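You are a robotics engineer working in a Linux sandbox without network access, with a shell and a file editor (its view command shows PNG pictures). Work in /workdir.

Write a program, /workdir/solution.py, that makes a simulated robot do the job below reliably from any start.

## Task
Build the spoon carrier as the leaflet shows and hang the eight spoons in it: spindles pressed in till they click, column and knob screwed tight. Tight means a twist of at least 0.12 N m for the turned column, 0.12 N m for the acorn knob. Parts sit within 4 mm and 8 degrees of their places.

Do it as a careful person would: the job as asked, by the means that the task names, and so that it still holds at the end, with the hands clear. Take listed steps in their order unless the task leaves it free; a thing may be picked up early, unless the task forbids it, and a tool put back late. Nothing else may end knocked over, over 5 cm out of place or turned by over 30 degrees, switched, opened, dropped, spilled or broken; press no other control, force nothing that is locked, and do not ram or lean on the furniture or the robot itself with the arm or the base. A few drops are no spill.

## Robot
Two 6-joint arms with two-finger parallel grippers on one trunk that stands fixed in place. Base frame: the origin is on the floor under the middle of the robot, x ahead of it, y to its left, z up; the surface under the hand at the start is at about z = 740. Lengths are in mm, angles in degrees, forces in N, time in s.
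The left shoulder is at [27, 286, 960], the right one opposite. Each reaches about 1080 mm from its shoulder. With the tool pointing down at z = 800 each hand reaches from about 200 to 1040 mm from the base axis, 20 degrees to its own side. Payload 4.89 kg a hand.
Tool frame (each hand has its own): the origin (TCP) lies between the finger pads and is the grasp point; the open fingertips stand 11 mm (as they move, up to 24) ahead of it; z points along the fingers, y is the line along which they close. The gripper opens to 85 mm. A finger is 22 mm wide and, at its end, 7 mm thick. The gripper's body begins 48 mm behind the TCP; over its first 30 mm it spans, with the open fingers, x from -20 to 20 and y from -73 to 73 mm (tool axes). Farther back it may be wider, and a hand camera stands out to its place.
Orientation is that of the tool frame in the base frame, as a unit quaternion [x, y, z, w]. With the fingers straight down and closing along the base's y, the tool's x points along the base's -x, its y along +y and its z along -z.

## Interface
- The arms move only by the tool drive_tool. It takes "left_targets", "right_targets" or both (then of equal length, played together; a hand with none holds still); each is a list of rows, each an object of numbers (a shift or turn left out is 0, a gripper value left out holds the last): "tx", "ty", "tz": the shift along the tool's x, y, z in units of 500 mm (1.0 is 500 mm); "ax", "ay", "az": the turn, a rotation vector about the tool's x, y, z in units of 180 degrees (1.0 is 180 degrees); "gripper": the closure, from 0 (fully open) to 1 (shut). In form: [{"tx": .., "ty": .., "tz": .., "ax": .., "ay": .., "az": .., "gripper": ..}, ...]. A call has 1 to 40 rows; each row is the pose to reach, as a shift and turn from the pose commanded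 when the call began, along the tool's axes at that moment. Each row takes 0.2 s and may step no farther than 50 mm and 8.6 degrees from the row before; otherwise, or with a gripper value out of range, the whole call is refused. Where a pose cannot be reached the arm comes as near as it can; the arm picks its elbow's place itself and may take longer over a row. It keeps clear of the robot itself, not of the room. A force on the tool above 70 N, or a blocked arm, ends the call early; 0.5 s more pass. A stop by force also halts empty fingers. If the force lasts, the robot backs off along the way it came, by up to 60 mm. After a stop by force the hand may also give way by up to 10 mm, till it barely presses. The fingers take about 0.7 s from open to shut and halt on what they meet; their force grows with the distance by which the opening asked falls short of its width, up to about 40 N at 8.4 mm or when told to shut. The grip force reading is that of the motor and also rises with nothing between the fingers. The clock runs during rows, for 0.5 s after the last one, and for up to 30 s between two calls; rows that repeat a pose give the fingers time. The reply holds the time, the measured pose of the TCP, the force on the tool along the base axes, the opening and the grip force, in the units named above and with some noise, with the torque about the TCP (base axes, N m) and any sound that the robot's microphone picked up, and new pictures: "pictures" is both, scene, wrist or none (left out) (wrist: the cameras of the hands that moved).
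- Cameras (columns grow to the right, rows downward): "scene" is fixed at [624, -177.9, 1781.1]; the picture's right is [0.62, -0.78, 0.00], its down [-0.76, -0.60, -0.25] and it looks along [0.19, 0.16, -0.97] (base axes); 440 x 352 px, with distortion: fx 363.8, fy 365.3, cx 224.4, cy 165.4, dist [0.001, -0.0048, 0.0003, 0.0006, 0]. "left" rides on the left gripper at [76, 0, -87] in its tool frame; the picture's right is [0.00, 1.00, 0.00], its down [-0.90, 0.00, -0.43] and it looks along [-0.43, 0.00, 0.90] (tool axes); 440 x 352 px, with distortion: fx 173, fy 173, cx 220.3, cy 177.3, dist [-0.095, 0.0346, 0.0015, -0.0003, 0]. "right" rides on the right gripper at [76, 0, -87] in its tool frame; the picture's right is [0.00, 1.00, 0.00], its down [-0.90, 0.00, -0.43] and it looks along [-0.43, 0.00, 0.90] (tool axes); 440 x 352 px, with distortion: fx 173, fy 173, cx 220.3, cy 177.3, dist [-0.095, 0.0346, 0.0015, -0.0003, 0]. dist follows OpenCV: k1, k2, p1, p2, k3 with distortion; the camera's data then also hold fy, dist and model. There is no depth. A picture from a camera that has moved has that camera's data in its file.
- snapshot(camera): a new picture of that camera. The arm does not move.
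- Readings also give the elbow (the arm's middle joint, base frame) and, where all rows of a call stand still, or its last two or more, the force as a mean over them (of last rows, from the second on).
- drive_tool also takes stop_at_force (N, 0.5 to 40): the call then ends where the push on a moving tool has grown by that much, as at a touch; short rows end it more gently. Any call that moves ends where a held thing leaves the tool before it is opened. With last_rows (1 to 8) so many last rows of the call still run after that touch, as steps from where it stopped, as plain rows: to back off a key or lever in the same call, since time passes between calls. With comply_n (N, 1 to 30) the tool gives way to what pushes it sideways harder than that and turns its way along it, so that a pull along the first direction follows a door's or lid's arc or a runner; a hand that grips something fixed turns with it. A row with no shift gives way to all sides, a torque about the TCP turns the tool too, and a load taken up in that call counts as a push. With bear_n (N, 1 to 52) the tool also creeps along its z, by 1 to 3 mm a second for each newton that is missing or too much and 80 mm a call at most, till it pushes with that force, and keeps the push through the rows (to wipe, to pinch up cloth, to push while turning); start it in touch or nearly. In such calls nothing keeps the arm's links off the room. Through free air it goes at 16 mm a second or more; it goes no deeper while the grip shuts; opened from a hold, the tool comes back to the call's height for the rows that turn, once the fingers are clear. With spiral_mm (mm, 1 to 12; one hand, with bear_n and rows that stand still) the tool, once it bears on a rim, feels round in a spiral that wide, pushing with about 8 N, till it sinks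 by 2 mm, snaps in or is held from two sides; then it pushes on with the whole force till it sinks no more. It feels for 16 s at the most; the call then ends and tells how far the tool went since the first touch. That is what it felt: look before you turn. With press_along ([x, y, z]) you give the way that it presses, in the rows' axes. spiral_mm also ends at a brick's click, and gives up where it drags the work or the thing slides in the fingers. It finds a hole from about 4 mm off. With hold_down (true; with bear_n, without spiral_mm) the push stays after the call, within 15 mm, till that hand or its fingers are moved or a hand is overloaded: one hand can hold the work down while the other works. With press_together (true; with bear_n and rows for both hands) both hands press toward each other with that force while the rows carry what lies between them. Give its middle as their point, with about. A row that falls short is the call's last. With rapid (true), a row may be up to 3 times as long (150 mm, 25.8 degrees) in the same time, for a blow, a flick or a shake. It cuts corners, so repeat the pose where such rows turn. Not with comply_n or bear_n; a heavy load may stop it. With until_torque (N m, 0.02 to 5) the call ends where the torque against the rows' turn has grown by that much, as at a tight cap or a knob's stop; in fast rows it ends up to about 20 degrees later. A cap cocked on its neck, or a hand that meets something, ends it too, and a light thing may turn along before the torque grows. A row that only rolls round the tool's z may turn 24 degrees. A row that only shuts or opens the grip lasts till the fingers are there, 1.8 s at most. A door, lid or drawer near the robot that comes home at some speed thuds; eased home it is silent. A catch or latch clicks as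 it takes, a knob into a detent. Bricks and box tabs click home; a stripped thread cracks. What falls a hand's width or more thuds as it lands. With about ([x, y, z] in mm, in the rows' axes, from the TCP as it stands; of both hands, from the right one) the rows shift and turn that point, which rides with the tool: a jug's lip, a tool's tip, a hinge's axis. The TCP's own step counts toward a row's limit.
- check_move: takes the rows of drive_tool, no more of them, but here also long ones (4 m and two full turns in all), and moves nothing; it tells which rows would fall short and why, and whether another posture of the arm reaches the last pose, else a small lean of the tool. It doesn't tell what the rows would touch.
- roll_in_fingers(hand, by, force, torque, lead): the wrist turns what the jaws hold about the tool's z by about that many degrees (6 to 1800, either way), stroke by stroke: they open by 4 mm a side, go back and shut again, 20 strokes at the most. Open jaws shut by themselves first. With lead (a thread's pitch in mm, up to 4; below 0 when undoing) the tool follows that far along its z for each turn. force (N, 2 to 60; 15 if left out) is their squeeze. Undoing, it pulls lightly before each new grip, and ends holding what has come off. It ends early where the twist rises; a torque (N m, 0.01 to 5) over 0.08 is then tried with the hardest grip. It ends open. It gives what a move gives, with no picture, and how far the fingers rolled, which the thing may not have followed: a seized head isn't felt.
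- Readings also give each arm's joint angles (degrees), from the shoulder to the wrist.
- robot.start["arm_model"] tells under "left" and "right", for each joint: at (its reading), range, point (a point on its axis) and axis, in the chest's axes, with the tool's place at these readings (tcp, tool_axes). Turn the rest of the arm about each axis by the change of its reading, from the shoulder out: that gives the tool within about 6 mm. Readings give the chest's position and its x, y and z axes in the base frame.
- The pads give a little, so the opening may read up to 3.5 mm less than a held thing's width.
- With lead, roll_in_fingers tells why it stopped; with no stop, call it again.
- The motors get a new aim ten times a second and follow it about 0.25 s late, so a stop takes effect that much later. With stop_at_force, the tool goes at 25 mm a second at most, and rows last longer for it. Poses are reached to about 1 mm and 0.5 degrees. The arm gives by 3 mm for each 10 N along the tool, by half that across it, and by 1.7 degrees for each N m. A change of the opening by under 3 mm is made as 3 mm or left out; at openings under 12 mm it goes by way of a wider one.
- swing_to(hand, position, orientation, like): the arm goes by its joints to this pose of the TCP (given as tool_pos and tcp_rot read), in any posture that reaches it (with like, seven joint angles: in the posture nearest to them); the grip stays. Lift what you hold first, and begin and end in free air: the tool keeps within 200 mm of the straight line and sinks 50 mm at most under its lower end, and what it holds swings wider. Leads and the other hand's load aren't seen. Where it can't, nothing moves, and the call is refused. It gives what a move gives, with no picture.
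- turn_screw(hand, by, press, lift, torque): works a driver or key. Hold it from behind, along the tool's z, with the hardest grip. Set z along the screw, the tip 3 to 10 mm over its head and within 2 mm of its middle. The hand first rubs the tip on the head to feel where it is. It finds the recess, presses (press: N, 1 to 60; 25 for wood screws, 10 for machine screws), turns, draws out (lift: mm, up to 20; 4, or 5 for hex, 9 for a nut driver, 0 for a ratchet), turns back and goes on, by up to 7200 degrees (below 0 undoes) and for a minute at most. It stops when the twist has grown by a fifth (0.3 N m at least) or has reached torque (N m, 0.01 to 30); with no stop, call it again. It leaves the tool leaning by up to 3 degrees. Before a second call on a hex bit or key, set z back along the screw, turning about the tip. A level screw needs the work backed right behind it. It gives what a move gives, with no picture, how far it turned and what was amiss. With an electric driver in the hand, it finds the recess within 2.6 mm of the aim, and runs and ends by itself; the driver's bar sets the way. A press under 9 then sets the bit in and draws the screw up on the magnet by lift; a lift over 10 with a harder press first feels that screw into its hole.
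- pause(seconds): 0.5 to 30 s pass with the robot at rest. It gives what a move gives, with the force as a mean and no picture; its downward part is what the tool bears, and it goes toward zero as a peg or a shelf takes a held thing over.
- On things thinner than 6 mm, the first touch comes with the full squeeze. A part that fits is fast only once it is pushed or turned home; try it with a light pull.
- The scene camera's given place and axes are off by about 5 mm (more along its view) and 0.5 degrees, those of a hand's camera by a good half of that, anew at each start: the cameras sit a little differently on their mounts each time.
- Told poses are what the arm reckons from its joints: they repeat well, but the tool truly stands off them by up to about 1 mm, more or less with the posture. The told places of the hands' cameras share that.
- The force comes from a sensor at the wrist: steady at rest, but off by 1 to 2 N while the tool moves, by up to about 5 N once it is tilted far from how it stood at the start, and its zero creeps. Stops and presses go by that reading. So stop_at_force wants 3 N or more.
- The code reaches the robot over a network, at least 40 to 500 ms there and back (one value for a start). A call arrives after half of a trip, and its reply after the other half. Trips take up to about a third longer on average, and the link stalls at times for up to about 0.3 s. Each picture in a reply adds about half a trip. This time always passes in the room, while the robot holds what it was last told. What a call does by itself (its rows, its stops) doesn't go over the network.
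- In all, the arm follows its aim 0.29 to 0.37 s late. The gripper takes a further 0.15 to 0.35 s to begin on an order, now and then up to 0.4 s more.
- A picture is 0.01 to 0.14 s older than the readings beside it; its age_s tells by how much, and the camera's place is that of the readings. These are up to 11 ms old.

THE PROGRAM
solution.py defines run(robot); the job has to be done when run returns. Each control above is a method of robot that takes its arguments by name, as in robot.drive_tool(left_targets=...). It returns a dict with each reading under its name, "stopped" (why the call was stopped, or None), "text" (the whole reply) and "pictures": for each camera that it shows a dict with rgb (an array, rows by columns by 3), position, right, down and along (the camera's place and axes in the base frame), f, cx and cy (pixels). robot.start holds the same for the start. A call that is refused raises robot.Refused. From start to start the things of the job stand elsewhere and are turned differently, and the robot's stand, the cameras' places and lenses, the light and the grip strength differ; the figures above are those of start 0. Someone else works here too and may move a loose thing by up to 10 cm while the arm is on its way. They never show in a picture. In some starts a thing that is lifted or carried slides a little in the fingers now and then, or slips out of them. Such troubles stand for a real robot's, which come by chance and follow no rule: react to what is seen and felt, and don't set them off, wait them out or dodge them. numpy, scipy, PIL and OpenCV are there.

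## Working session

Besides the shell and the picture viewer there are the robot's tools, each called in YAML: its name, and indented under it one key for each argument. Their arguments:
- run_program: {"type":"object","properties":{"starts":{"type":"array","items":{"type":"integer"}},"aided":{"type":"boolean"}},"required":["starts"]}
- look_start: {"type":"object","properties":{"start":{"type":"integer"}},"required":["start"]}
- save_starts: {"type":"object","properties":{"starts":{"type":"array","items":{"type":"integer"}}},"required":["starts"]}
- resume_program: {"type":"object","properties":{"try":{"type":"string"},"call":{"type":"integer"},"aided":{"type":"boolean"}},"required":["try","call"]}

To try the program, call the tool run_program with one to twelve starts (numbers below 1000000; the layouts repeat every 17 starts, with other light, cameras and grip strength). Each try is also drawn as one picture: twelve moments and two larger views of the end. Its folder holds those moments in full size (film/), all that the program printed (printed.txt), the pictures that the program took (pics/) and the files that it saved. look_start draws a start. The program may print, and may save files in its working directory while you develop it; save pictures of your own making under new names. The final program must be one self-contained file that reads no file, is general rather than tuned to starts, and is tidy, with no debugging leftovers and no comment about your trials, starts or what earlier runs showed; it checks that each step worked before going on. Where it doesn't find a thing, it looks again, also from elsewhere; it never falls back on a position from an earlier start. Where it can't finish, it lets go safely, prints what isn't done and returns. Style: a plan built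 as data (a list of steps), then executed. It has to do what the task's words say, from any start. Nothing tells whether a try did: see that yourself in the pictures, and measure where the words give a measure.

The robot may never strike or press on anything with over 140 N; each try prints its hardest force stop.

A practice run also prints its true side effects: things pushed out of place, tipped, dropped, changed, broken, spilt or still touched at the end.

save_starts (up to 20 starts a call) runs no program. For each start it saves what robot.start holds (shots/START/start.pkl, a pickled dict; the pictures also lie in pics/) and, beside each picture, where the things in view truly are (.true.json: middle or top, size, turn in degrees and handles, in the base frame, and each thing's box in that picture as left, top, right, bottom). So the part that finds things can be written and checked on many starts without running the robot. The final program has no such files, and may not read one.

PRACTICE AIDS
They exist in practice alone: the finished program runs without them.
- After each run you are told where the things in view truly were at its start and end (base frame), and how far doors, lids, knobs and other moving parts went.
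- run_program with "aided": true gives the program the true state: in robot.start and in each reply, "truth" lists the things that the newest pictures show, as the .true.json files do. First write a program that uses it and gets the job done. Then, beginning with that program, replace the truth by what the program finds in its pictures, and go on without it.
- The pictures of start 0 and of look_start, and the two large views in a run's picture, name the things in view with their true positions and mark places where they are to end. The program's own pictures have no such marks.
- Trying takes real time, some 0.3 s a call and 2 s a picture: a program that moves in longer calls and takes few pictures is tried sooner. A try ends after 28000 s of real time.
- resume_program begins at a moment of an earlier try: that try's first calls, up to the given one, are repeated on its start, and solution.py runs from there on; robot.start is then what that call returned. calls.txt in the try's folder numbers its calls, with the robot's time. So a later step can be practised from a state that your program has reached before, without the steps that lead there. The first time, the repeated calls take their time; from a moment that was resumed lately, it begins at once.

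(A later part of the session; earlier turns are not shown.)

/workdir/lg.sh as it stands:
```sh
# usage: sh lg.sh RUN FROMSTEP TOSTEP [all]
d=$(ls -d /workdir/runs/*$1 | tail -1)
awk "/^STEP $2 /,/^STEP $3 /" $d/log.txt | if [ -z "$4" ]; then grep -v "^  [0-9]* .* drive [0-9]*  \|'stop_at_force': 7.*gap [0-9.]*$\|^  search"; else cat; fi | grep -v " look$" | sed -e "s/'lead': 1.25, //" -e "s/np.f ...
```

```bash
cd /workdir; sh lg.sh 049_start151 15 17 | cut -c1-220 | head -200
```

```text
STEP 15 hang spoon 1 call 347 cpu 67
 locate spoon rack [ 875.9 -131.8 794.5] tilt 0 0.26 
FIND spoon rack 0.26 moved [-5.5 2.4 0. ] 0.1deg kid err [-5.9 3.7 0.2] tilt 0/0 yaw -17,0/-107.0 xz 0.0
PICK spoon right grasp 0 [ 878.7 -220.3 829.2] -> [742.5 32.1 778.5] slotted wheel
CONFIRM spoon rack [0.25] kid err [-5.9 3.7 0.2] tilt 0/0 yaw -17,0/-107.0 xz 0.0
CONFIRM slotted wheel [0.77] moved [-0.6 -0. 0. ] 1.5deg err [-0.1 2.5 0.5] tilt 0/0 dyaw -0.0
 364 1067s r drive 21 {sf4} [741.6 30.1 983.8] lean5 F [-0.2 -0.6 0.7] Tz0.00 gap 30.7 STOP 8 : force
SETTLE False [-0.8 0.1 84.8]
CONFIRM slotted wheel [0.79] moved [ 0. -0.6 0. ] 0.1deg err [-0. 1.9 0.5] tilt 0/0 dyaw 0.1
 370 1074s r drive 21 {sf4} [741.4 29.6 983.8] lean4 F [-0.4 -0.5 -0.2] Tz-0.01 gap 30.7 STOP 8 : force
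SETTLE False [-0.9 0. 84.8]
CONFIRM slotted wheel [0.73] moved [ 0.4 -0.4 0. ] 0.1deg err [0.3 1.5 0.5] tilt 0/0 dyaw 0.0
 376 1081s r drive 21 {sf4} [740.3 27.5 983.9] lean4 F [-0.7 0. 0.5] Tz0.00 gap 30.7 STOP 7 : force
SETTLE False [-0.1 0.4 84.9]
CONFIRM slotted wheel [0.73] moved [0.4 0.3 0. ] 0.5deg err [0.7 1.8 0.5] tilt 0/0 dyaw 0.5
 382 1091s r drive 21 {sf4} [745. 32. 936.6] lean5 F [-0.6 -0.4 -0.4] Tz0.00 gap 30.7
 383 1094s r drive 16 {sf4} [745.1 32. 897.4] lean5 F [0.2 0.1 0.7] Tz0.01 gap 30.7 STOP 15 : force
SETTLE True [ 0.1 0.1 -1.6]
STEP 16 hang spoon 2 call 385 cpu 70
PICK spoon right grasp 2 [873.1 -43.3 829.2] -> [761.1 -20.5 778.5] slotted wheel
CONFIRM spoon rack [0.39] kid err [-5.9 3.7 0.2] tilt 0/0 yaw -17,0/-107.0 xz 0.0
CONFIRM slotted wheel [0.69] moved [-1.3 -0.6 0. ] 1.5deg err [0.4 1.2 0.5] tilt 0/0 dyaw 0.0
 398 1127s r drive 21 {sf4} [761.2 -20.1 983.5] lean14 F [-0.5 -0.5 0.1] Tz0.01 gap 30.7 STOP 7 : force
SETTLE False [ 0.3 -0.8 84.6]
CONFIRM slotted wheel [0.61] moved [-0.3 -0.3 0. ] 0.1deg err [0.1 0.9 0.5] tilt 0/0 dyaw 0.1
 404 1134s r drive 21 {sf4} [760.7 -20.3 983.3] lean14 F [-0.4 -0.5 -0.1] Tz-0.01 gap 30.7 STOP 8 : force
SETTLE False [ 0.1 -0.8 84.4]
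CONFIRM slotted wheel [0.68] moved [-0.2 0.6 0. ] 0.5deg err [-0.1 1.5 0.5] tilt 0/0 dyaw -0.4
 410 1141s r drive 21 {sf4} [757.6 -20.3 983.5] lean14 F [-0.3 -1. -0.1] Tz-0.05 gap 30.7 STOP 8 : force
SETTLE False [ 0.2 -0.9 84.6]
CONFIRM slotted wheel [0.65] moved [ 0.2 -0.5 0. ] 0.3deg err [0. 1. 0.5] tilt 0/0 dyaw -0.2
 416 1148s r drive 21 {sf4} [763.3 -19.9 983.3] lean13 F [-0.3 0.2 0. ] Tz0.00 gap 30.7 STOP 8 : force
SETTLE False [-0.2 -0.1 84.4]
CONFIRM slotted wheel [0.69] moved [-0.7 -0.1 0. ] 0.0deg err [-0.6 0.9 0.5] tilt 0/0 dyaw -0.2
 422 1155s r drive 21 {sf4} [759.9 -23.3 983.2] lean14 F [-0.2 -0.5 0.8] Tz-0.01 gap 30.7 STOP 7 : force
SETTLE False [ 0.2 -0.5 84.3]
CONFIRM slotted wheel [0.71] moved [0.4 0.3 0. ] 0.6deg err [-0.2 1.2 0.5] tilt 0/0 dyaw -0.8
 428 1162s r drive 21 {sf4} [760.6 -17.4 983.2] lean14 F [-0.6 -0.2 -0.4] Tz-0.01 gap 30.7 STOP 8 : force
SETTLE False [ 0.2 -0.1 84.3]
TROUBLE the spoon didn't go into its place < mount carry place
CONFIRM spoon rack [0.25] kid err [-5.9 3.7 0.2] tilt 0/0 yaw -17,0/-107.0 xz 0.0
 435 1180s r drive 21 {sf4} [ 877.5 -219.9 920.1] lean14 F [ 0.2 -0.4 0.2] Tz0.00 gap 30.7
 436 1183s r drive 16 {sf4} [ 877.5 -220.1 884.3] lean14 F [ 0.1 -0.8 1.6] Tz0.01 gap 30.7 STOP 14 : force
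SETTLE True [-0.2 -0.1 -0.1]
PICK spoon right grasp 2 [ 910.8 -113. 829.2] -> [759.2 -20.3 778.5] slotted wheel
CONFIRM spoon rack [0.22] kid err [-5.9 3.7 0.2] tilt 0/0 yaw -17,0/-107.0 xz 0.0
CONFIRM slotted wheel [0.6] moved [-0.1 0. 0. ] 0.0deg err [-0.3 1.2 0.5] tilt 0/0 dyaw 0.1
 450 1211s r drive 21 {sf4} [759.8 -20.8 983. ] lean14 F [-0.7 -0.8 0.6] Tz-0.01 gap 30.7 STOP 7 : force
SETTLE False [-0.6 -0.4 84.2]
CONFIRM slotted wheel [0.58] moved [-1. -0.1 0. ] 0.3deg err [-1.4 1.1 0.5] tilt 0/0 dyaw 0.4
 456 1218s r drive 21 {sf4} [759.3 -21.2 983.1] lean14 F [-0.5 -0.4 0.3] Tz-0.02 gap 30.7 STOP 7 : force
SETTLE False [-0. -1.1 84.3]
CONFIRM slotted wheel [0.73] moved [ 0.1 -0.2 0. ] 0.4deg err [-1.3 0.9 0.5] tilt 0/0 dyaw 0.0
 462 1225s r drive 21 {sf4} [756.5 -20.3 983.3] lean14 F [-0.5 -0.8 0. ] Tz-0.02 gap 30.7 STOP 7 : force
SETTLE False [ 0.1 0.4 84.5]
CONFIRM slotted wheel [0.6] moved [0.8 0.2 0. ] 0.1deg err [-0.4 1.1 0.5] tilt 0/0 dyaw 0.2
 468 1232s r drive 21 {sf4} [763.6 -20.6 982.8] lean14 F [-0.4 -0.7 -0.2] Tz-0.03 gap 30.7 STOP 8 : force
SETTLE False [ 0.3 -0. 84. ]
CONFIRM slotted wheel [0.64] moved [0.3 0.6 0. ] 0.6deg err [-0.1 1.7 0.5] tilt 0/0 dyaw -0.4
 474 1239s r drive 21 {sf4} [760.8 -24.4 983. ] lean14 F [-0.1 -0.4 0.1] Tz0.00 gap 30.7 STOP 8 : force
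SETTLE False [ 0.4 -0.8 84.2]
CONFIRM slotted wheel [0.61] moved [-0.7 -0.2 0. ] 0.9deg err [-0.8 1.5 0.5] tilt 0/0 dyaw 0.4
 480 1246s r drive 21 {sf4} [760.5 -16.6 982.8] lean14 F [-0.1 -0.3 0.3] Tz-0.03 gap 30.7 STOP 8 : force
SETTLE False [ 0.4 0.1 84. ]
TROUBLE the spoon didn't go into its place < mount carry place
CONFIRM spoon rack [0.25] kid err [-5.9 3.7 0.2] tilt 0/0 yaw -17,0/-107.0 xz 0.0
 487 1264s r drive 21 {sf4} [ 910. -112.7 920.9] lean14 F [-0.1 -0.6 0.5] Tz0.01 gap 30.7
 488 1267s r drive 16 {sf4} [ 909.5 -112.4 884.1] lean14 F [-0.2 -1.1 1.1] Tz0.00 gap 30.7 STOP 15 : force
SETTLE True [-0. 0.2 -0.2]
PICK spoon right grasp 2 [ 910.8 -113. 829.2] -> [758.6 -19.7 778.5] slotted wheel
CONFIRM spoon rack [0.22] kid err [-6.9 3.7 0.2] tilt 0/0 yaw -17,0/-107.0 xz 0.0
CONFIRM slotted wheel [0.63] moved [ 0.4 -0.2 0. ] 0.0deg err [-0.4 1.2 0.5] tilt 0/0 dyaw 0.4
 502 1294s r drive 21 {sf4} [759.5 -20.4 983. ] lean14 F [-0.8 -0.3 0.7] Tz-0.01 gap 30.7 STOP 7 : force
SETTLE False [-0.5 -0.4 84.8]
CONFIRM slotted wheel [0.58] moved [-0.1 0.3 0. ] 0.8deg err [-0.5 1.5 0.5] tilt 0/0 dyaw -0.4
 508 1301s r drive 21 {sf4} [760.6 -21. 982.5] lean14 F [ 0.1 -0.6 0.5] Tz-0.01 gap 30.7 STOP 7 : force
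SETTLE False [ 0.7 -0.3 84.3]
CONFIRM slotted wheel [0.62] moved [0.1 0.1 0. ] 0.1deg err [-0.4 1.6 0.5] tilt 0/0 dyaw -0.3
 514 1308s r drive 21 {sf4} [756.4 -20.5 983. ] lean14 F [-0.5 -0.2 0.4] Tz0.01 gap 30.7 STOP 7 : force
SETTLE False [-0.6 -0.1 84.8]
CONFIRM slotted wheel [0.62] moved [-0.1 -0.3 0. ] 0.5deg err [-0.5 1.3 0.5] tilt 0/0 dyaw 0.2
 520 1315s r drive 21 {sf4} [763.2 -20.7 982.7] lean14 F [ 0.1 -0.3 -0.2] Tz0.00 gap 30.7 STOP 8 : force
SETTLE False [ 0.3 -0.3 84.5]
CONFIRM slotted wheel [0.62] moved [0.2 0.2 0. ] 0.4deg err [-0.3 1.5 0.5] tilt 0/0 dyaw -0.1
 526 1322s r drive 21 {sf4} [759.6 -22.7 982.8] lean14 F [ 0. -0.9 0.3] Tz-0.04 gap 30.7 STOP 7 : force
SETTLE False [-0.3 0.8 84.6]
CONFIRM slotted wheel [0.66] moved [-0.2 -0.2 0. ] 0.3deg err [-0.4 1.2 0.5] tilt 0/0 dyaw 0.1
 532 1329s r drive 21 {sf4} [760.3 -17.2 982.7] lean14 F [ 0.1 -0.7 0.3] Tz-0.01 gap 30.7 STOP 8 : force
SETTLE False [ 0.2 0.1 84.5]
TROUBLE the spoon didn't go into its place < mount carry place
CONFIRM spoon rack [0.31] kid err [-6.9 3.7 0.2] tilt 0/0 yaw -17,0/-107.0 xz 0.0
 539 1347s r drive 21 {sf4} [872.3 -42.7 919.5] lean14 F [ 0. -0.8 0.3] Tz0.00 gap 30.7
 540 1350s r drive 16 {sf4} [871.5 -42.5 883.9] lean14 F [ 0. -0.7 1.1] Tz0.00 gap 30.7 STOP 15 : force
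SETTLE True [-0.7 0.6 0.2]
PICK spoon right grasp 2 [873.1 -43.3 829.2] -> [759. -20.3 778.5] slotted wheel
CONFIRM spoon rack [0.4] kid err [-6.9 3.7 0.2] tilt 0/0 yaw -17,0/-107.0 xz 0.0
CONFIRM slotted wheel [0.65] moved [-0.1 0. 0. ] 0.3deg err [-0.6 1.2 0.5] tilt 0/0 dyaw -0.1
 554 1377s r drive 21 {sf4} [758.6 -20.6 983.5] lean14 F [-0.2 0. -0.1] Tz0.00 gap 30.7 STOP 8 : force
SETTLE False [-0.6 0.1 84.4]
CONFIRM slotted wheel [0.61] moved [-0.1 0.1 0. ] 0.4deg err [-0.6 1.4 0.5] tilt 0/0 dyaw 0.3
 560 1384s r drive 21 {sf4} [760. -20.4 983.3] lean14 F [-0.5 0.2 0.2] Tz0.00 gap 30.7 STOP 7 : force
SETTLE False [ 0.8 -0.4 84.2]
CONFIRM slotted wheel [0.71] moved [ 0. -0.2 0. ] 0.1deg err [-0.6 1.1 0.5] tilt 0/0 dyaw 0.2
 566 1391s r drive 21 {sf4} [756.1 -20.4 983.4] lean14 F [-0.6 -0.2 -0.4] Tz0.01 gap 30.7 STOP 8 : force
SETTLE False [-0.1 -0.2 84.3]
CONFIRM slotted wheel [0.64] moved [-0.2 0.2 0. ] 0.0deg err [-0.9 1.3 0.5] tilt 0/0 dyaw 0.2
 572 1398s r drive 21 {sf4} [762.4 -20.8 983.1] lean14 F [-0.3 -0.1 -0.1] Tz-0.01 gap 30.7 STOP 8 : force
SETTLE False [ 0.4 -0.5 84. ]
CONFIRM slotted wheel [0.63] moved [ 0.3 -0. 0. ] 0.2deg err [-0.6 1.3 0.5] tilt 0/0 dyaw 0.3
 578 1405s r drive 21 {sf4} [759.9 -22.6 983.2] lean14 F [-0.5 -0.5 -0.1] Tz-0.03 gap 30.7 STOP 8 : force
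SETTLE False [ 0.8 0.4 84.1]
CONFIRM slotted wheel [0.65] moved [ 0.2 -0.4 0. ] 0.1deg err [-0.4 0.9 0.5] tilt 0/0 dyaw 0.4
 584 1412s r drive 21 {sf4} [759.4 -17.4 983.2] lean14 F [-0.4 -0.3 -0.3] Tz-0.01 gap 30.7 STOP 8 : force
SETTLE False [-0.2 -0.1 84.1]
TROUBLE the spoon didn't go into its place < mount carry place
CONFIRM spoon rack [0.25] kid err [-6.9 3.7 0.2] tilt 0/0 yaw -17,0/-107.0 xz 0.0
 591 1430s r drive 21 {sf4} [ 910.5 -112.7 920.6] lean14 F [ 0.3 -0.3 0.3] Tz0.01 gap 30.7
 592 1433s r drive 16 {sf4} [ 911.5 -112.4 884.2] lean14 F [ 0.2 -0.4 1.3] Tz0.00 gap 30.7 STOP 15 : force
SETTLE True [ 1.1 0.5 -0.4]
PICK spoon right grasp 2 [ 910.8 -113. 829.2] -> [759.1 -20.3 778.5] slotted wheel
CONFIRM spoon rack [0.25] kid err [-6.9 2.7 0.2] tilt 0/0 yaw -17,0/-107.0 xz 0.0
CONFIRM slotted wheel [0.58] moved [-0.9 0.5 0. ] 0.1deg err [-1.3 1.3 0.5] tilt 0/0 dyaw 0.5
 606 1460s r drive 21 {sf4} [759.8 -19.7 982.7] lean14 F [ 0.1 -0.5 -0.3] Tz0.00 gap 30.7 STOP 8 : force
SETTLE False [ 0.2 0.1 84.4]
CONFIRM slotted wheel [0.67] moved [ 0.7 -0. 0. ] 0.2deg err [-0.6 1.3 0.5] tilt 0/0 dyaw 0.7
 612 1467s r drive 21 {sf4} [759.9 -19.8 982.8] lean14 F [-0.3 -0.3 0. ] Tz0.02 gap 30.7 STOP 8 : force
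SETTLE False [-0.4 -0.1 84.5]
CONFIRM slotted wheel [0.62] moved [0.5 0.1 0. ] 0.4deg err [-0.1 1.4 0.5] tilt 0/0 dyaw 0.2
 618 1474s r drive 21 {sf4} [758. -20.4 982.8] lean15 F [ 0.1 -0.1 -0.4] Tz0.00 gap 30.7 STOP 8 : force
SETTLE False [ 0.2 -0.5 84.5]
CONFIRM slotted wheel [0.67] moved [-0.5 -0.1 0. ] 0.0deg err [-0.6 1.3 0.5] tilt 0/0 dyaw 0.3
 624 1481s r drive 21 {sf4} [763. -20.5 982.5] lean14 F [ 0. 0.1 -0.2] Tz0.03 gap 30.7 STOP 8 : force
SETTLE False [-0.3 -0.2 84.2]
CONFIRM slotted wheel [0.68] moved [-0.3 0.2 0. ] 0.1deg err [-0.9 1.5 0.5] tilt 0/0 dyaw 0.3
 630 1488s r drive 21 {sf4} [759.6 -23.3 982.7] lean14 F [ 0. -0.4 -0.3] Tz0.01 gap 30.7 STOP 8 : force
SETTLE False [-0.2 -0.4 84.4]
CONFIRM slotted wheel [0.65] moved [0.4 0.1 0. ] 0.3deg err [-0.6 1.5 0.5] tilt 0/0 dyaw 0.0
 636 1495s r drive 21 {sf4} [759.9 -17. 982.8] lean14 F [-0.1 -0.1 0. ] Tz0.01 gap 30.7 STOP 8 : force
SETTLE False [-0.6 0.2 84.5]
TROUBLE the spoon didn't go into its place < mount carry place
CONFIRM spoon rack [0.27] kid err [-6.9 2.7 0.2] tilt 0/0 yaw -17,0/-107.0 xz 0.0
 643 1512s r drive 21 {sf4} [ 909.7 -112.6 919.6] lean14 F [ 0.2 -0.5 0.2] Tz0.00 gap 30.7
 644 1516s r drive 16 {sf4} [ 908.9 -112.4 883.9] lean14 F [ 0.6 -0.2 1.3] Tz0.01 gap 30.7 STOP 15 : force
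SETTLE True [-0.4 0.2 0.1]
PICK spoon right grasp 2 [ 910.8 -113. 829.2] -> [758.8 -20.1 778.5] slotted wheel
CONFIRM spoon rack [0.21] kid err [-6.9 2.7 0.2] tilt 0/0 yaw -17,0/-107.0 xz 0.0
CONFIRM slotted wheel [0.67] moved [ 0.1 -0.4 0. ] 0.2deg err [-0.4 1.1 0.5] tilt 0/0 dyaw 0.3
 658 1542s r drive 21 {sf4} [759.7 -20.6 982.7] lean14 F [ 0. -0.1 0. ] Tz0.00 gap 30.7 STOP 8 : force
SETTLE False [-0.5 -0.3 84.3]
CONFIRM slotted wheel [0.63] moved [-0.4 0.1 0. ] 0.2deg err [-0.9 1.2 0.5] tilt 0/0 dyaw 0.4
 664 1549s r drive 21 {sf4} [759.5 -20.6 982.7] lean14 F [-0.2 -0.4 0.7] Tz-0.01 gap 30.7 STOP 7 : force
SETTLE False [-0.3 -0.5 84.3]
CONFIRM slotted wheel [0.63] moved [-0.1 0.3 0. ] 0.2deg err [-0.9 1.5 0.5] tilt 0/0 dyaw 0.3
 670 1556s r drive 21 {sf4} [756.6 -20. 982.8] lean14 F [-0.7 0. 0.2] Tz-0.01 gap 30.7 STOP 8 : force
SETTLE False [-0.2 -0.2 84.4]
CONFIRM slotted wheel [0.62] moved [0.3 0. 0. ] 0.2deg err [-0.6 1.5 0.5] tilt 0/0 dyaw 0.4
 676 1563s r drive 21 {sf4} [762.9 -20.1 982.8] lean14 F [ 0. -0.2 0.1] Tz0.01 gap 30.7 STOP 8 : force
SETTLE False [-0.2 -0.2 84.4]
CONFIRM slotted wheel [0.61] moved [-0. -0.6 0. ] 0.0deg err [-0.6 0.9 0.5] tilt 0/0 dyaw 0.4
 682 1570s r drive 21 {sf4} [760. -23.4 983. ] lean14 F [-0.3 -0.5 0.1] Tz0.00 gap 30.7 STOP 8 : force
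SETTLE False [ 0. -0.1 84.6]
CONFIRM slotted wheel [0.65] moved [-0.3 0.5 0. ] 0.4deg err [-0.9 1.4 0.5] tilt 0/0 dyaw 0.1
 688 1577s r drive 21 {sf4} [759.6 -17.1 982.7] lean14 F [ 0. -0.4 0.3] Tz-0.01 gap 30.7 STOP 8 : force
SETTLE False [-0.3 0.1 84.3]
TROUBLE the spoon didn't go into its place < mount carry place
CONFIRM spoon rack [0.26] kid err [-6.9 2.7 0.2] tilt 0/0 yaw -17,0/-107.0 xz 0.0
 695 1594s r drive 21 {sf4} [ 908.6 -112.4 919.7] lean14 F [ 0.5 -0.5 0.3] Tz0.01 gap 30.7
 696 1598s r drive 16 {sf4} [ 909. -112.3 884. ] lean14 F [ 0.2 -0.6 1.2] Tz0.01 gap 30.7 STOP 15 : force
SETTLE True [-0.6 0.4 0.1]
PICK spoon right grasp 2 [ 910.8 -113. 829.2] -> [758.5 -20.2 778.5] slotted wheel
CONFIRM spoon rack [0.2] kid err [-6.9 2.7 0.2] tilt 0/0 yaw -17,0/-107.0 xz 0.0
CONFIRM slotted wheel [0.65] moved [ 0.4 -0. 0. ] 0.3deg err [-0.4 1.4 0.5] tilt 0/0 dyaw 0.4
 710 1624s r drive 21 {sf4} [760.4 -19.7 983.4] lean14 F [ 0. -0.3 0.5] Tz0.00 gap 30.7 STOP 8 : force
SETTLE False [ 0.2 0.1 84.5]
CONFIRM slotted wheel [0.64] moved [-0.6 0.1 0. ] 0.5deg err [-1. 1.5 0.5] tilt 0/0 dyaw -0.1
 716 1631s r drive 21 {sf4} [760.2 -21.2 983.5] lean14 F [ 0. -0.5 0. ] Tz-0.01 gap 30.7 STOP 8 : force
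SETTLE False [ 0.6 -0.8 84.6]
CONFIRM slotted wheel [0.64] moved [ 0.3 -0.6 0. ] 0.8deg err [-0.8 0.9 0.5] tilt 0/0 dyaw 0.7
 722 1638s r drive 21 {sf4} [757.2 -20. 983.3] lean14 F [ 0. -0.2 0.2] Tz0.01 gap 30.7 STOP 7 : force
SETTLE False [ 0.3 -0.2 84.4]
CONFIRM slotted wheel [0.61] moved [0.7 0.2 0. ] 0.4deg err [-0.1 1.1 0.5] tilt 0/0 dyaw 0.3
 728 1645s r drive 21 {sf4} [763.7 -20.6 983.3] lean14 F [ 0. -0.1 0.3] Tz0.01 gap 30.7 STOP 8 : force
SETTLE False [ 0.1 -0.2 84.4]
CONFIRM slotted wheel [0.65] moved [-0.4 0.2 0. ] 0.1deg err [-0.5 1.4 0.5] tilt 0/0 dyaw 0.1
 734 1652s r drive 21 {sf4} [760.3 -23.2 983.3] lean14 F [ 0.2 -0.4 -0.1] Tz-0.01 gap 30.7 STOP 8 : force
SETTLE False [ 0.3 -0. 84.4]
CONFIRM slotted wheel [0.63] moved [-0. 0.1 0. ] 0.1deg err [-0.5 1.5 0.5] tilt 0/0 dyaw 0.1
 740 1659s r drive 21 {sf4} [760.6 -17.5 983.3] lean14 F [ 0. -0.3 1. ] Tz-0.03 gap 30.7 STOP 7 : force
SETTLE False [ 0.3 -0.3 84.4]
TROUBLE the spoon didn't go into its place < mount carry place
CONFIRM spoon rack [0.26] kid err [-6.9 2.7 0.2] tilt 0/0 yaw -17,0/-107.0 xz 0.0
 747 1677s r drive 21 {sf4} [ 909.6 -112.4 920.4] lean14 F [ 0.6 -0.9 0.3] Tz0.01 gap 30.7
 748 1681s r drive 16 {sf4} [ 909.7 -112.6 884.6] lean14 F [ 0.8 -0.9 1.1] Tz0.01 gap 30.7 STOP 15 : force
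SETTLE True [0.1 0.1 0.2]
PICK spoon right grasp 2 [ 910.8 -113. 829.2] -> [758.9 -20.1 778.5] slotted wheel
CONFIRM spoon rack [0.25] kid err [-6.9 2.7 0.2] tilt 0/0 yaw -17,0/-107.0 xz 0.0
CONFIRM slotted wheel [0.69] moved [-0.3 0.1 0. ] 0.2deg err [-0.8 1.6 0.5] tilt 0/0 dyaw 0.2
 762 1707s r drive 21 {sf4} [759.7 -19.9 983. ] lean14 F [ 0. -0.7 0.3] Tz-0.03 gap 30.7 STOP 7 : force
SETTLE False [ 0.2 -0. 84.4]
CONFIRM slotted wheel [0.64] moved [ 0.4 -0.6 0. ] 0.1deg err [-0.4 1. 0.5] tilt 0/0 dyaw 0.1
```

```bash
cd /workdir; cat src/a_base.py src/b_robot.py src/c_view.py
```

```text
"""Builds the spoon carrier from its leaflet and hangs the eight spoons in it.

Lengths are in mm, angles in degrees, forces in N. A pose is a 4 x 4 matrix, and
the geometry functions take stacks of poses as well. Each part has its origin at
the middle of its lower end and its z along its axis.
"""
import copy
import itertools
from dataclasses import dataclass, field, replace

import cv2
import numpy as np
from scipy.ndimage import map_coordinates
from scipy.optimize import least_squares, linear_sum_assignment
from scipy.spatial import cKDTree
from scipy.spatial.transform import Rotation

TABLE = 740.0
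HANDS = {"left": 1.0, "right": -1.0}
X, Y, Z = np.eye(3)
RANDOM = np.random.default_rng(0)


class Trouble(Exception):
    """An attempt went wrong; the step may be tried again."""


# A picture that shows too little can also end an attempt in a numerical error.
MISHAPS = (Trouble, ValueError, IndexError, cv2.error)


# ---------------------------------------------------------------- poses

def norm(v):
    return np.linalg.norm(v, axis=-1)


def unit(v):
    return v / np.maximum(norm(v), 1e-9)[..., None]


def dot(a, b):
    return (a * b).sum(-1)


def pose(place=(0, 0, 0), axes=np.eye(3)):
    place, axes = np.asarray(place, float), np.asarray(axes, float)
    out = np.zeros(np.broadcast_shapes(place.shape[:-1], axes.shape[:-2]) + (4, 4))
    out[..., :3, :3], out[..., :3, 3], out[..., 3, 3] = axes, place, 1
    return out


def spin(vector):
    """The pose turned by a rotation vector."""
    vector = np.asarray(vector, float)
    axes = Rotation.from_rotvec(np.radians(vector).reshape(-1, 3)).as_matrix()
    return pose(axes=axes.reshape(vector.shape[:-1] + (3, 3)))


def turn(axis, angle):
    return spin(np.multiply.outer(angle, axis))


def shift(axis, length):
    return pose(np.multiply.outer(length, axis))


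def inverse(T):
    axes = np.swapaxes(T[..., :3, :3], -1, -2)
    return pose(-(axes @ T[..., :3, 3:])[..., 0], axes)


def at(T):
    return T[..., :3, 3]


def apply(T, points):
    return points @ np.swapaxes(T[..., :3, :3], -1, -2) + T[..., None, :3, 3]


def rotation_vector(T):
    vector = Rotation.from_matrix(T[..., :3, :3].reshape(-1, 3, 3)).as_rotvec(degrees=True)
    return vector.reshape(T.shape[:-2] + (3,))


def bearing(v):
    return np.degrees(np.arctan2(v[..., 1], v[..., 0]))


def slant(v):
    """The angle between a unit vector and the vertical."""
    return np.degrees(np.arccos(np.clip(v[..., 2], -1, 1)))


def wrap(angle, period=360):
    return (angle + period / 2) % period - period / 2


def grid(*ranges):
    """All combinations of the given values, one array for each range."""
    return [a.ravel() for a in np.meshgrid(*ranges, indexing="ij")]


def ring(radius, height, count=24, start=0.0):
    a = np.radians(start + np.arange(count) * 360 / count)
    return np.stack([radius * np.cos(a), radius * np.sin(a), np.full(count, float(height))], -1)


DOWN = turn(Y, 180)


# ---------------------------------------------------------------- the robot's build

CAMERA = np.array([76.0, 0.0, -87.0])
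LINK_RADIUS = 72.0
JOINT_LOW = np.array([-165, -90, 8, -60, 12, -172.0])
JOINT_HIGH = np.array([165, 108, 158, 268, 165, 172.0])


def fingertip(gap):
    """How far the fingertips stand ahead of the TCP."""
    return np.sqrt(57.5 ** 2 - (gap / 2 - 5.5) ** 2) - 33


def corners(xs, ys, zs):
    return np.stack(grid(xs, ys, zs), -1).astype(float)


def finger_pieces(gap):
    """Convex pieces that cover the gripper as its own camera sees it."""
    tip, half = fingertip(gap), gap / 2
    pad = corners([-11, 11], [half, half + 8], [tip, tip - 38])
    heel = corners([-14, 14], [half + 1, half + 22], [tip - 41, tip - 50])
    links = np.r_[heel, corners([-14, 14], [4, 70], [-62])]
    finger = [pad, np.r_[pad[1::2], heel, corners([-8, 8], [half + 12], [tip - 15])], links]
    return finger + [piece * [1, -1, 1] for piece in finger] + [corners([-20, 20], [-45, 45], [-52, -62])]


def hand_spheres(gap):
    """Spheres (x, y, z, radius) that cover the gripper and its camera."""
    tip, half = fingertip(gap), gap / 2
    finger = [(x, half + 4, tip - back, 4) for x in (-7, 0, 7) for back in (4, 11, 18)]
    finger += [(x, half + 7, tip - back, 7) for x in (-4, 4) for back in (25, 34)]
    finger += [(0, y, z, 14) for y, z in np.linspace((half + 12, tip - 47), (44 + 0.35 * half, -56), 3)]
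    finger += [(0, 26, -68, 22), (0, 42 + 0.25 * half, -68, 22)]
    side = finger + [(-42, 8, -93, 17), (-42, 8, -111, 17)]
    body = [(0, 0, -68, 22), (0, 0, -112, 40), (0, 0, -150, 44), (0, 0, -195, 48), (52, 0, -114, 16), (84, 0, -99, 29)]
    return np.r_[side, np.multiply(side, (1, -1, 1, 1)), body]


def shoulder(hand):
    return np.array([60, 420 * HANDS[hand], 960])


@dataclass
class Posture:
    """How an arm stands for a stack of tool poses."""
    possible: np.ndarray
    strain: np.ndarray
    roll: np.ndarray
    links: np.ndarray


def posture(hand, tools):
    side, way = HANDS[hand], tools[..., :3, 2]
    wrist = at(tools) - 242 * way - shoulder(hand)
    swing = np.radians(bearing(wrist)) + side * np.arcsin(np.minimum(134 / norm(wrist[..., :2]), 1))
    out = np.stack([np.cos(swing), np.sin(swing), 0 * swing], -1)
    across = np.cross(Z, out)
    link = unit(np.cross(way, across))
    knuckle = wrist - 100 * link
    ahead, up = dot(knuckle, out), knuckle[..., 2]
    stretch = np.hypot(ahead, up)
    bend = np.arccos(np.clip((stretch ** 2 - 425 ** 2 - 392 ** 2) / (2 * 425 * 392), -1, 1))
    lift = np.arctan2(ahead, up) - np.arctan2(392 * np.sin(bend), 425 + 392 * np.cos(bend))
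    pitch = lift + bend - np.arctan2(dot(link, out), link[..., 2])
    roll = -side * np.arctan2(dot(np.cross(tools[..., :3, 0], link), way), -dot(link, tools[..., :3, 0]))
    angles = np.degrees(np.stack([-side * swing, lift, bend, pitch + np.pi / 2,
                                  np.pi / 2 + side * np.arcsin(dot(way, across).clip(-1, 1)), roll], -1))
    angles[..., 3] = wrap(angles[..., 3] - 104) + 104
    spare = np.minimum(angles - JOINT_LOW, JOINT_HIGH - angles)
    elbow = 425 * (np.sin(lift)[..., None] * out + np.cos(lift)[..., None] * Z)
    forearm = ahead[..., None] * out + up[..., None] * Z
    links = [wrist, knuckle, (wrist + knuckle) / 2, (knuckle + forearm) / 2]
    links += [forearm + t * (elbow - forearm) for t in (0, 0.15, 0.3, 0.45, 0.6)]
    strain = ((1 - spare / (25, 10, 22, 25, 30, 12)).clip(0) ** 2).sum(-1) * 2
    return Posture((spare > 0).all(-1), strain, angles[..., 5], np.stack(links, -2) + shoulder(hand))


def between(hand, start, end, stride=None, swing=None, shares=None):
    """Poses on the straight way from start to end, rolling the way that the wrist allows."""
    axis = np.cross(start[:3, 2], end[:3, 2])
    tilt = unit(axis) * np.degrees(np.arctan2(norm(axis), start[:3, 2] @ end[:3, 2]))
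    twist = bearing((inverse(spin(tilt) @ start) @ end)[:3, 0])
    rolls = posture(hand, np.array([start, end])).roll
    twist += 360 * round((HANDS[hand] * (rolls[0] - rolls[1]) - twist) / 360)
    if shares is None:
        count = max(1, norm(at(end) - at(start)) / stride, np.hypot(norm(tilt), twist) / swing)
        shares = np.linspace(0, 1, int(np.ceil(count)) + 1)[1:]
    poses = turn(tilt, shares) @ start @ turn(Z, shares * twist)
    poses[:, :3, 3] = at(start) + np.outer(shares, at(end) - at(start))
    return poses


# ---------------------------------------------------------------- pictures

AREA = (560.0, 1240.0, -720.0, 780.0)
BURNT = 250  # From this value on, a colour channel counts as overexposed.


def blur(image, sigma):
    return cv2.GaussianBlur(image, (0, 0), sigma) if sigma > 0.3 else image


def lookup(image, uv):
    """The image's values at pixel positions of any shape; zero outside."""
    flat = np.ascontiguousarray(uv, np.float32).reshape(-1, uv.shape[-2], 2)
    values = cv2.remap(image, flat, None, cv2.INTER_LINEAR)
    return values.reshape(uv.shape[:-1] + image.shape[2:])


def plane(area, height, cell):
    """The points of a level raster: rows along x, columns along y."""
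    x, y = np.meshgrid(np.arange(*area[:2], cell), np.arange(*area[2:], cell), indexing="ij")
    return np.stack([x, y, np.full_like(x, height)], -1)


def table_colour(colours, guess=None):
    """The commonest of the colours; with a guess, the nearest common tint, as bright as the guess."""
    tints = unit(colours[colours.max(1) < BURNT])
    if guess is None:
        tint = tints[20 * cKDTree(tints).query_ball_point(tints[::20], 0.012, return_length=True).argmax()]
        guess = tint * np.median((colours / tint).max(1))
    tint = unit(guess)
    for _ in range(8):
        alike = tints[norm(tints - tint) < 0.034]
        tint = unit(np.median(alike, 0)) if len(alike) > 30 else tint
    return tint * norm(guess)


class View:
    """One picture of a hand camera, as maps of how much each pixel looks like a material."""

    def __init__(self, picture, tool, gap, trim, colour):
        self.picture, self.tool, self.gap = picture, tool, gap
        self.rgb = picture["rgb"].astype(np.float32)
        self.set_trim(trim)
        fingers = self.silhouette([apply(tool, piece) for piece in finger_pieces(gap)])
        self.open = 1 - cv2.dilate(fingers, np.ones((5, 5) if trim.any() else (13, 13)))
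        uv = self.project(plane((640, 1080, -650, 700), TABLE, 10))
        self.colours = lookup(self.rgb, uv)[lookup(self.open, uv) > 0.9]
        even = self.rgb / table_colour(self.colours, colour).astype(np.float32)
        # Where wood is overexposed, its other channels stand in; the yellow woods are the first to lose their green.
        burnt, peak = self.rgb > BURNT, even.max(2, keepdims=True)
        wood = ~burnt.all(2, keepdims=True) & (peak < 1.32)
        even = np.where(burnt & wood, peak + np.float32(0.2) * burnt[..., 1:2], even)
        grey = even.mean(2)
        light = blur(grey * self.open, 5) / (blur(self.open, 5) + 1e-3) + 0.077
        red, yellow = (even[..., 0] - even[..., 1]) / light, (even[..., 1] - even[..., 2]) / light
        bright = grey / light - 1
        self.grey = grey
        self.maps = {
            "walnut": np.clip((red - 0.6 * yellow) / 0.17, -0.3, 1),
            "boxwood": np.clip((yellow - 1.3 * red + 4 * (red + 0.2).clip(None, 0) - 0.02) / 0.22, -0.3, 1),
            "pine": np.clip((yellow - 0.5 * red + 0.15 * bright) / 0.13, -0.3, 1),
            "cherry": np.clip((red + yellow) / 0.3, -0.3, 1),
            "paper": np.clip(-(red + yellow) / 0.3, 0, 1),
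            "brass": np.clip((blur(yellow - 0.5 * red, 0.8) - blur(yellow - 0.5 * red, 3.5)) / 0.12, -0.3, 1.5),
            "table": 1 - np.clip(np.hypot(blur(red, 1), blur(yellow, 1)) / 0.07 - 1.2, 0, 1),
        }

    def set_trim(self, trim):
        """Corrects the camera's told pose by a shift and a turn in its own axes."""
        told = pose(self.picture["position"],
                    np.transpose([self.picture[k] for k in ("right", "down", "along")]))
        self.camera = told @ pose(trim[:3]) @ spin(trim[3:])
        self.eye = at(self.camera)

    def project(self, points):
        p = self.picture
        q = (points - self.eye) @ self.camera[:3, :3]
        depth = np.maximum(q[..., 2], 0.4 * np.hypot(q[..., 0], q[..., 1]) + 1e-6)
        x, y = q[..., 0] / depth, q[..., 1] / depth
        r2 = x * x + y * y
        k1, k2, p1, p2, k3 = p["dist"]
        gain = np.maximum(1 + r2 * (k1 + r2 * (k2 + r2 * k3)), 0.7)
        return np.stack([p["cx"] + p["f"] * (x * gain + 2 * p1 * x * y + p2 * (r2 + 2 * x * x)),
                         p["cy"] + p["fy"] * (y * gain + 2 * p2 * x * y + p1 * (r2 + 2 * y * y))], -1)

    def silhouette(self, pieces, zoom=1):
        mask = np.zeros(np.multiply(self.rgb.shape[:2], zoom), np.float32)
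        for piece in pieces:
            corners = ((self.project(piece) + 0.5) * zoom - 0.5) * 16
            cv2.fillConvexPoly(mask, cv2.convexHull(corners.round().astype(np.int32)), 1, shift=4)
        return mask

    def without(self, things):
        """The same picture with the things blanked out."""
        view = copy.copy(self)
        hidden = self.silhouette([piece for thing in things for piece in moved(thing.kind.pieces, thing.pose)])
        view.open = self.open * (1 - cv2.dilate(hidden, np.ones((5, 5))))
        return view

    def outline(self, pieces):
        """Samples of a body's outline: the body's point, the pixels from it to the edge, the edge's normal."""
        zoom = 3
        mask = self.silhouette(pieces, zoom).astype(np.uint8)
        points, pixels, normals = np.concatenate(pieces), [np.zeros((0, 2))], [np.zeros((0, 2))]
        loops = [c[:, 0] for c in cv2.findContours(mask, cv2.RETR_EXTERNAL, cv2.CHAIN_APPROX_NONE)[0]]
        stride = max(3, sum(map(len, loops)) // 140)
        for loop in loops:
            along = unit(np.roll(loop, -4, 0) - np.roll(loop, 4, 0))[::stride]
            pixels.append((loop[::stride] + 0.5) / zoom - 0.5)
            normals.append(along[:, ::-1] * [-1, 1])
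        pixels, normals = np.concatenate(pixels), np.concatenate(normals)
        projected = self.project(points)
        nearest = cKDTree(projected).query(pixels)[1]
        return points[nearest], pixels - projected[nearest], normals


def calibrate(views):
    """Finds how a hand camera sits on its mount: the table's grain must coincide in all its views."""
    cell, tile, search = 2.0, 32, 8
    raster = plane(AREA, TABLE, cell)
    trim = np.zeros(6)
    for _ in range(2):
        grains = []
        for view in views:
            view.set_trim(trim)
            uv = view.project(raster)
            steep = unit(view.eye - raster)[..., 2] > 0.62
            bare = (lookup(view.maps["table"] * view.open, uv) > 0.7) & steep
            bare = cv2.erode(bare.astype(np.float32), np.ones((5, 5)))
            shade = np.log(lookup(view.grey, uv) + 0.077)
            grain = blur(shade, 0.9) - blur(shade * bare, 3.5) / (blur(bare, 3.5) + 1e-4)
            grains.append((np.tanh(grain / 0.04) * bare, bare))
        matches = []
        corners = grid(*[np.arange(search, n - tile - search, tile * 3 // 4) for n in raster.shape[:2]])
        for (a, b), (i, j) in itertools.product(itertools.combinations(range(len(views)), 2), zip(*corners)):
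            patch = np.s_[i:i + tile, j:j + tile]
            if (grains[a][1][patch] * grains[b][1][patch]).mean() < 0.6:
                continue
            around = grains[b][0][i - search:i + tile + search, j - search:j + tile + search]
            likeness = cv2.matchTemplate(around, grains[a][0][patch], cv2.TM_CCOEFF_NORMED)
            _, best, _, (col, row) = cv2.minMaxLoc(likeness)
            if best < 0.5 or not (0 < row < 2 * search and 0 < col < 2 * search):
                continue
            c = likeness[row - 1:row + 2, col - 1:col + 2]
            cross = (c[0, 2] + c[2, 0] - c[0, 0] - c[2, 2]) / 4
            curve = np.array([[2 * best - c[0, 1] - c[2, 1], cross], [cross, 2 * best - c[1, 0] - c[1, 2]]])
            if np.linalg.eigvalsh(curve)[0] < 0.005:
                continue
            offset = np.linalg.solve(curve, [(c[2, 1] - c[0, 1]) / 2, (c[1, 2] - c[1, 0]) / 2])
            middle = raster[i + tile // 2, j + tile // 2]
            other = middle + np.append(offset + [row - search, col - search], 0) * cell
            matches.append((a, b, middle, other, np.linalg.cholesky(curve / (1.1 - best)).T))
        if len(matches) < 25:
            raise Trouble("too little of the table was seen to calibrate a camera")
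        first, second, here, there, weight = map(np.array, zip(*matches))
        cameras = np.array([view.camera for view in views])
        told = cameras @ inverse(pose(trim[:3]) @ spin(trim[3:]))
        rays = [apply(inverse(cameras[k]), p[:, None])[:, 0] for k, p in ((first, here), (second, there))]

        def mismatch(guess):
            ends = []
            for k, ray in zip((first, second), rays):
                camera = (told @ pose(guess[:3]) @ spin(guess[3:]))[k]
                way = (camera[:, :3, :3] @ ray[..., None])[..., 0]
                ends.append(at(camera) + way * ((TABLE - at(camera)[:, 2]) / way[:, 2])[:, None])
            return np.r_[(weight @ (ends[0] - ends[1])[:, :2, None]).ravel(), guess * ([0.1] * 3 + [1] * 3)]

        trim = least_squares(mismatch, trim, loss="cauchy", f_scale=0.5).x
    for view in views:
        view.set_trim(trim)
    return trim
```

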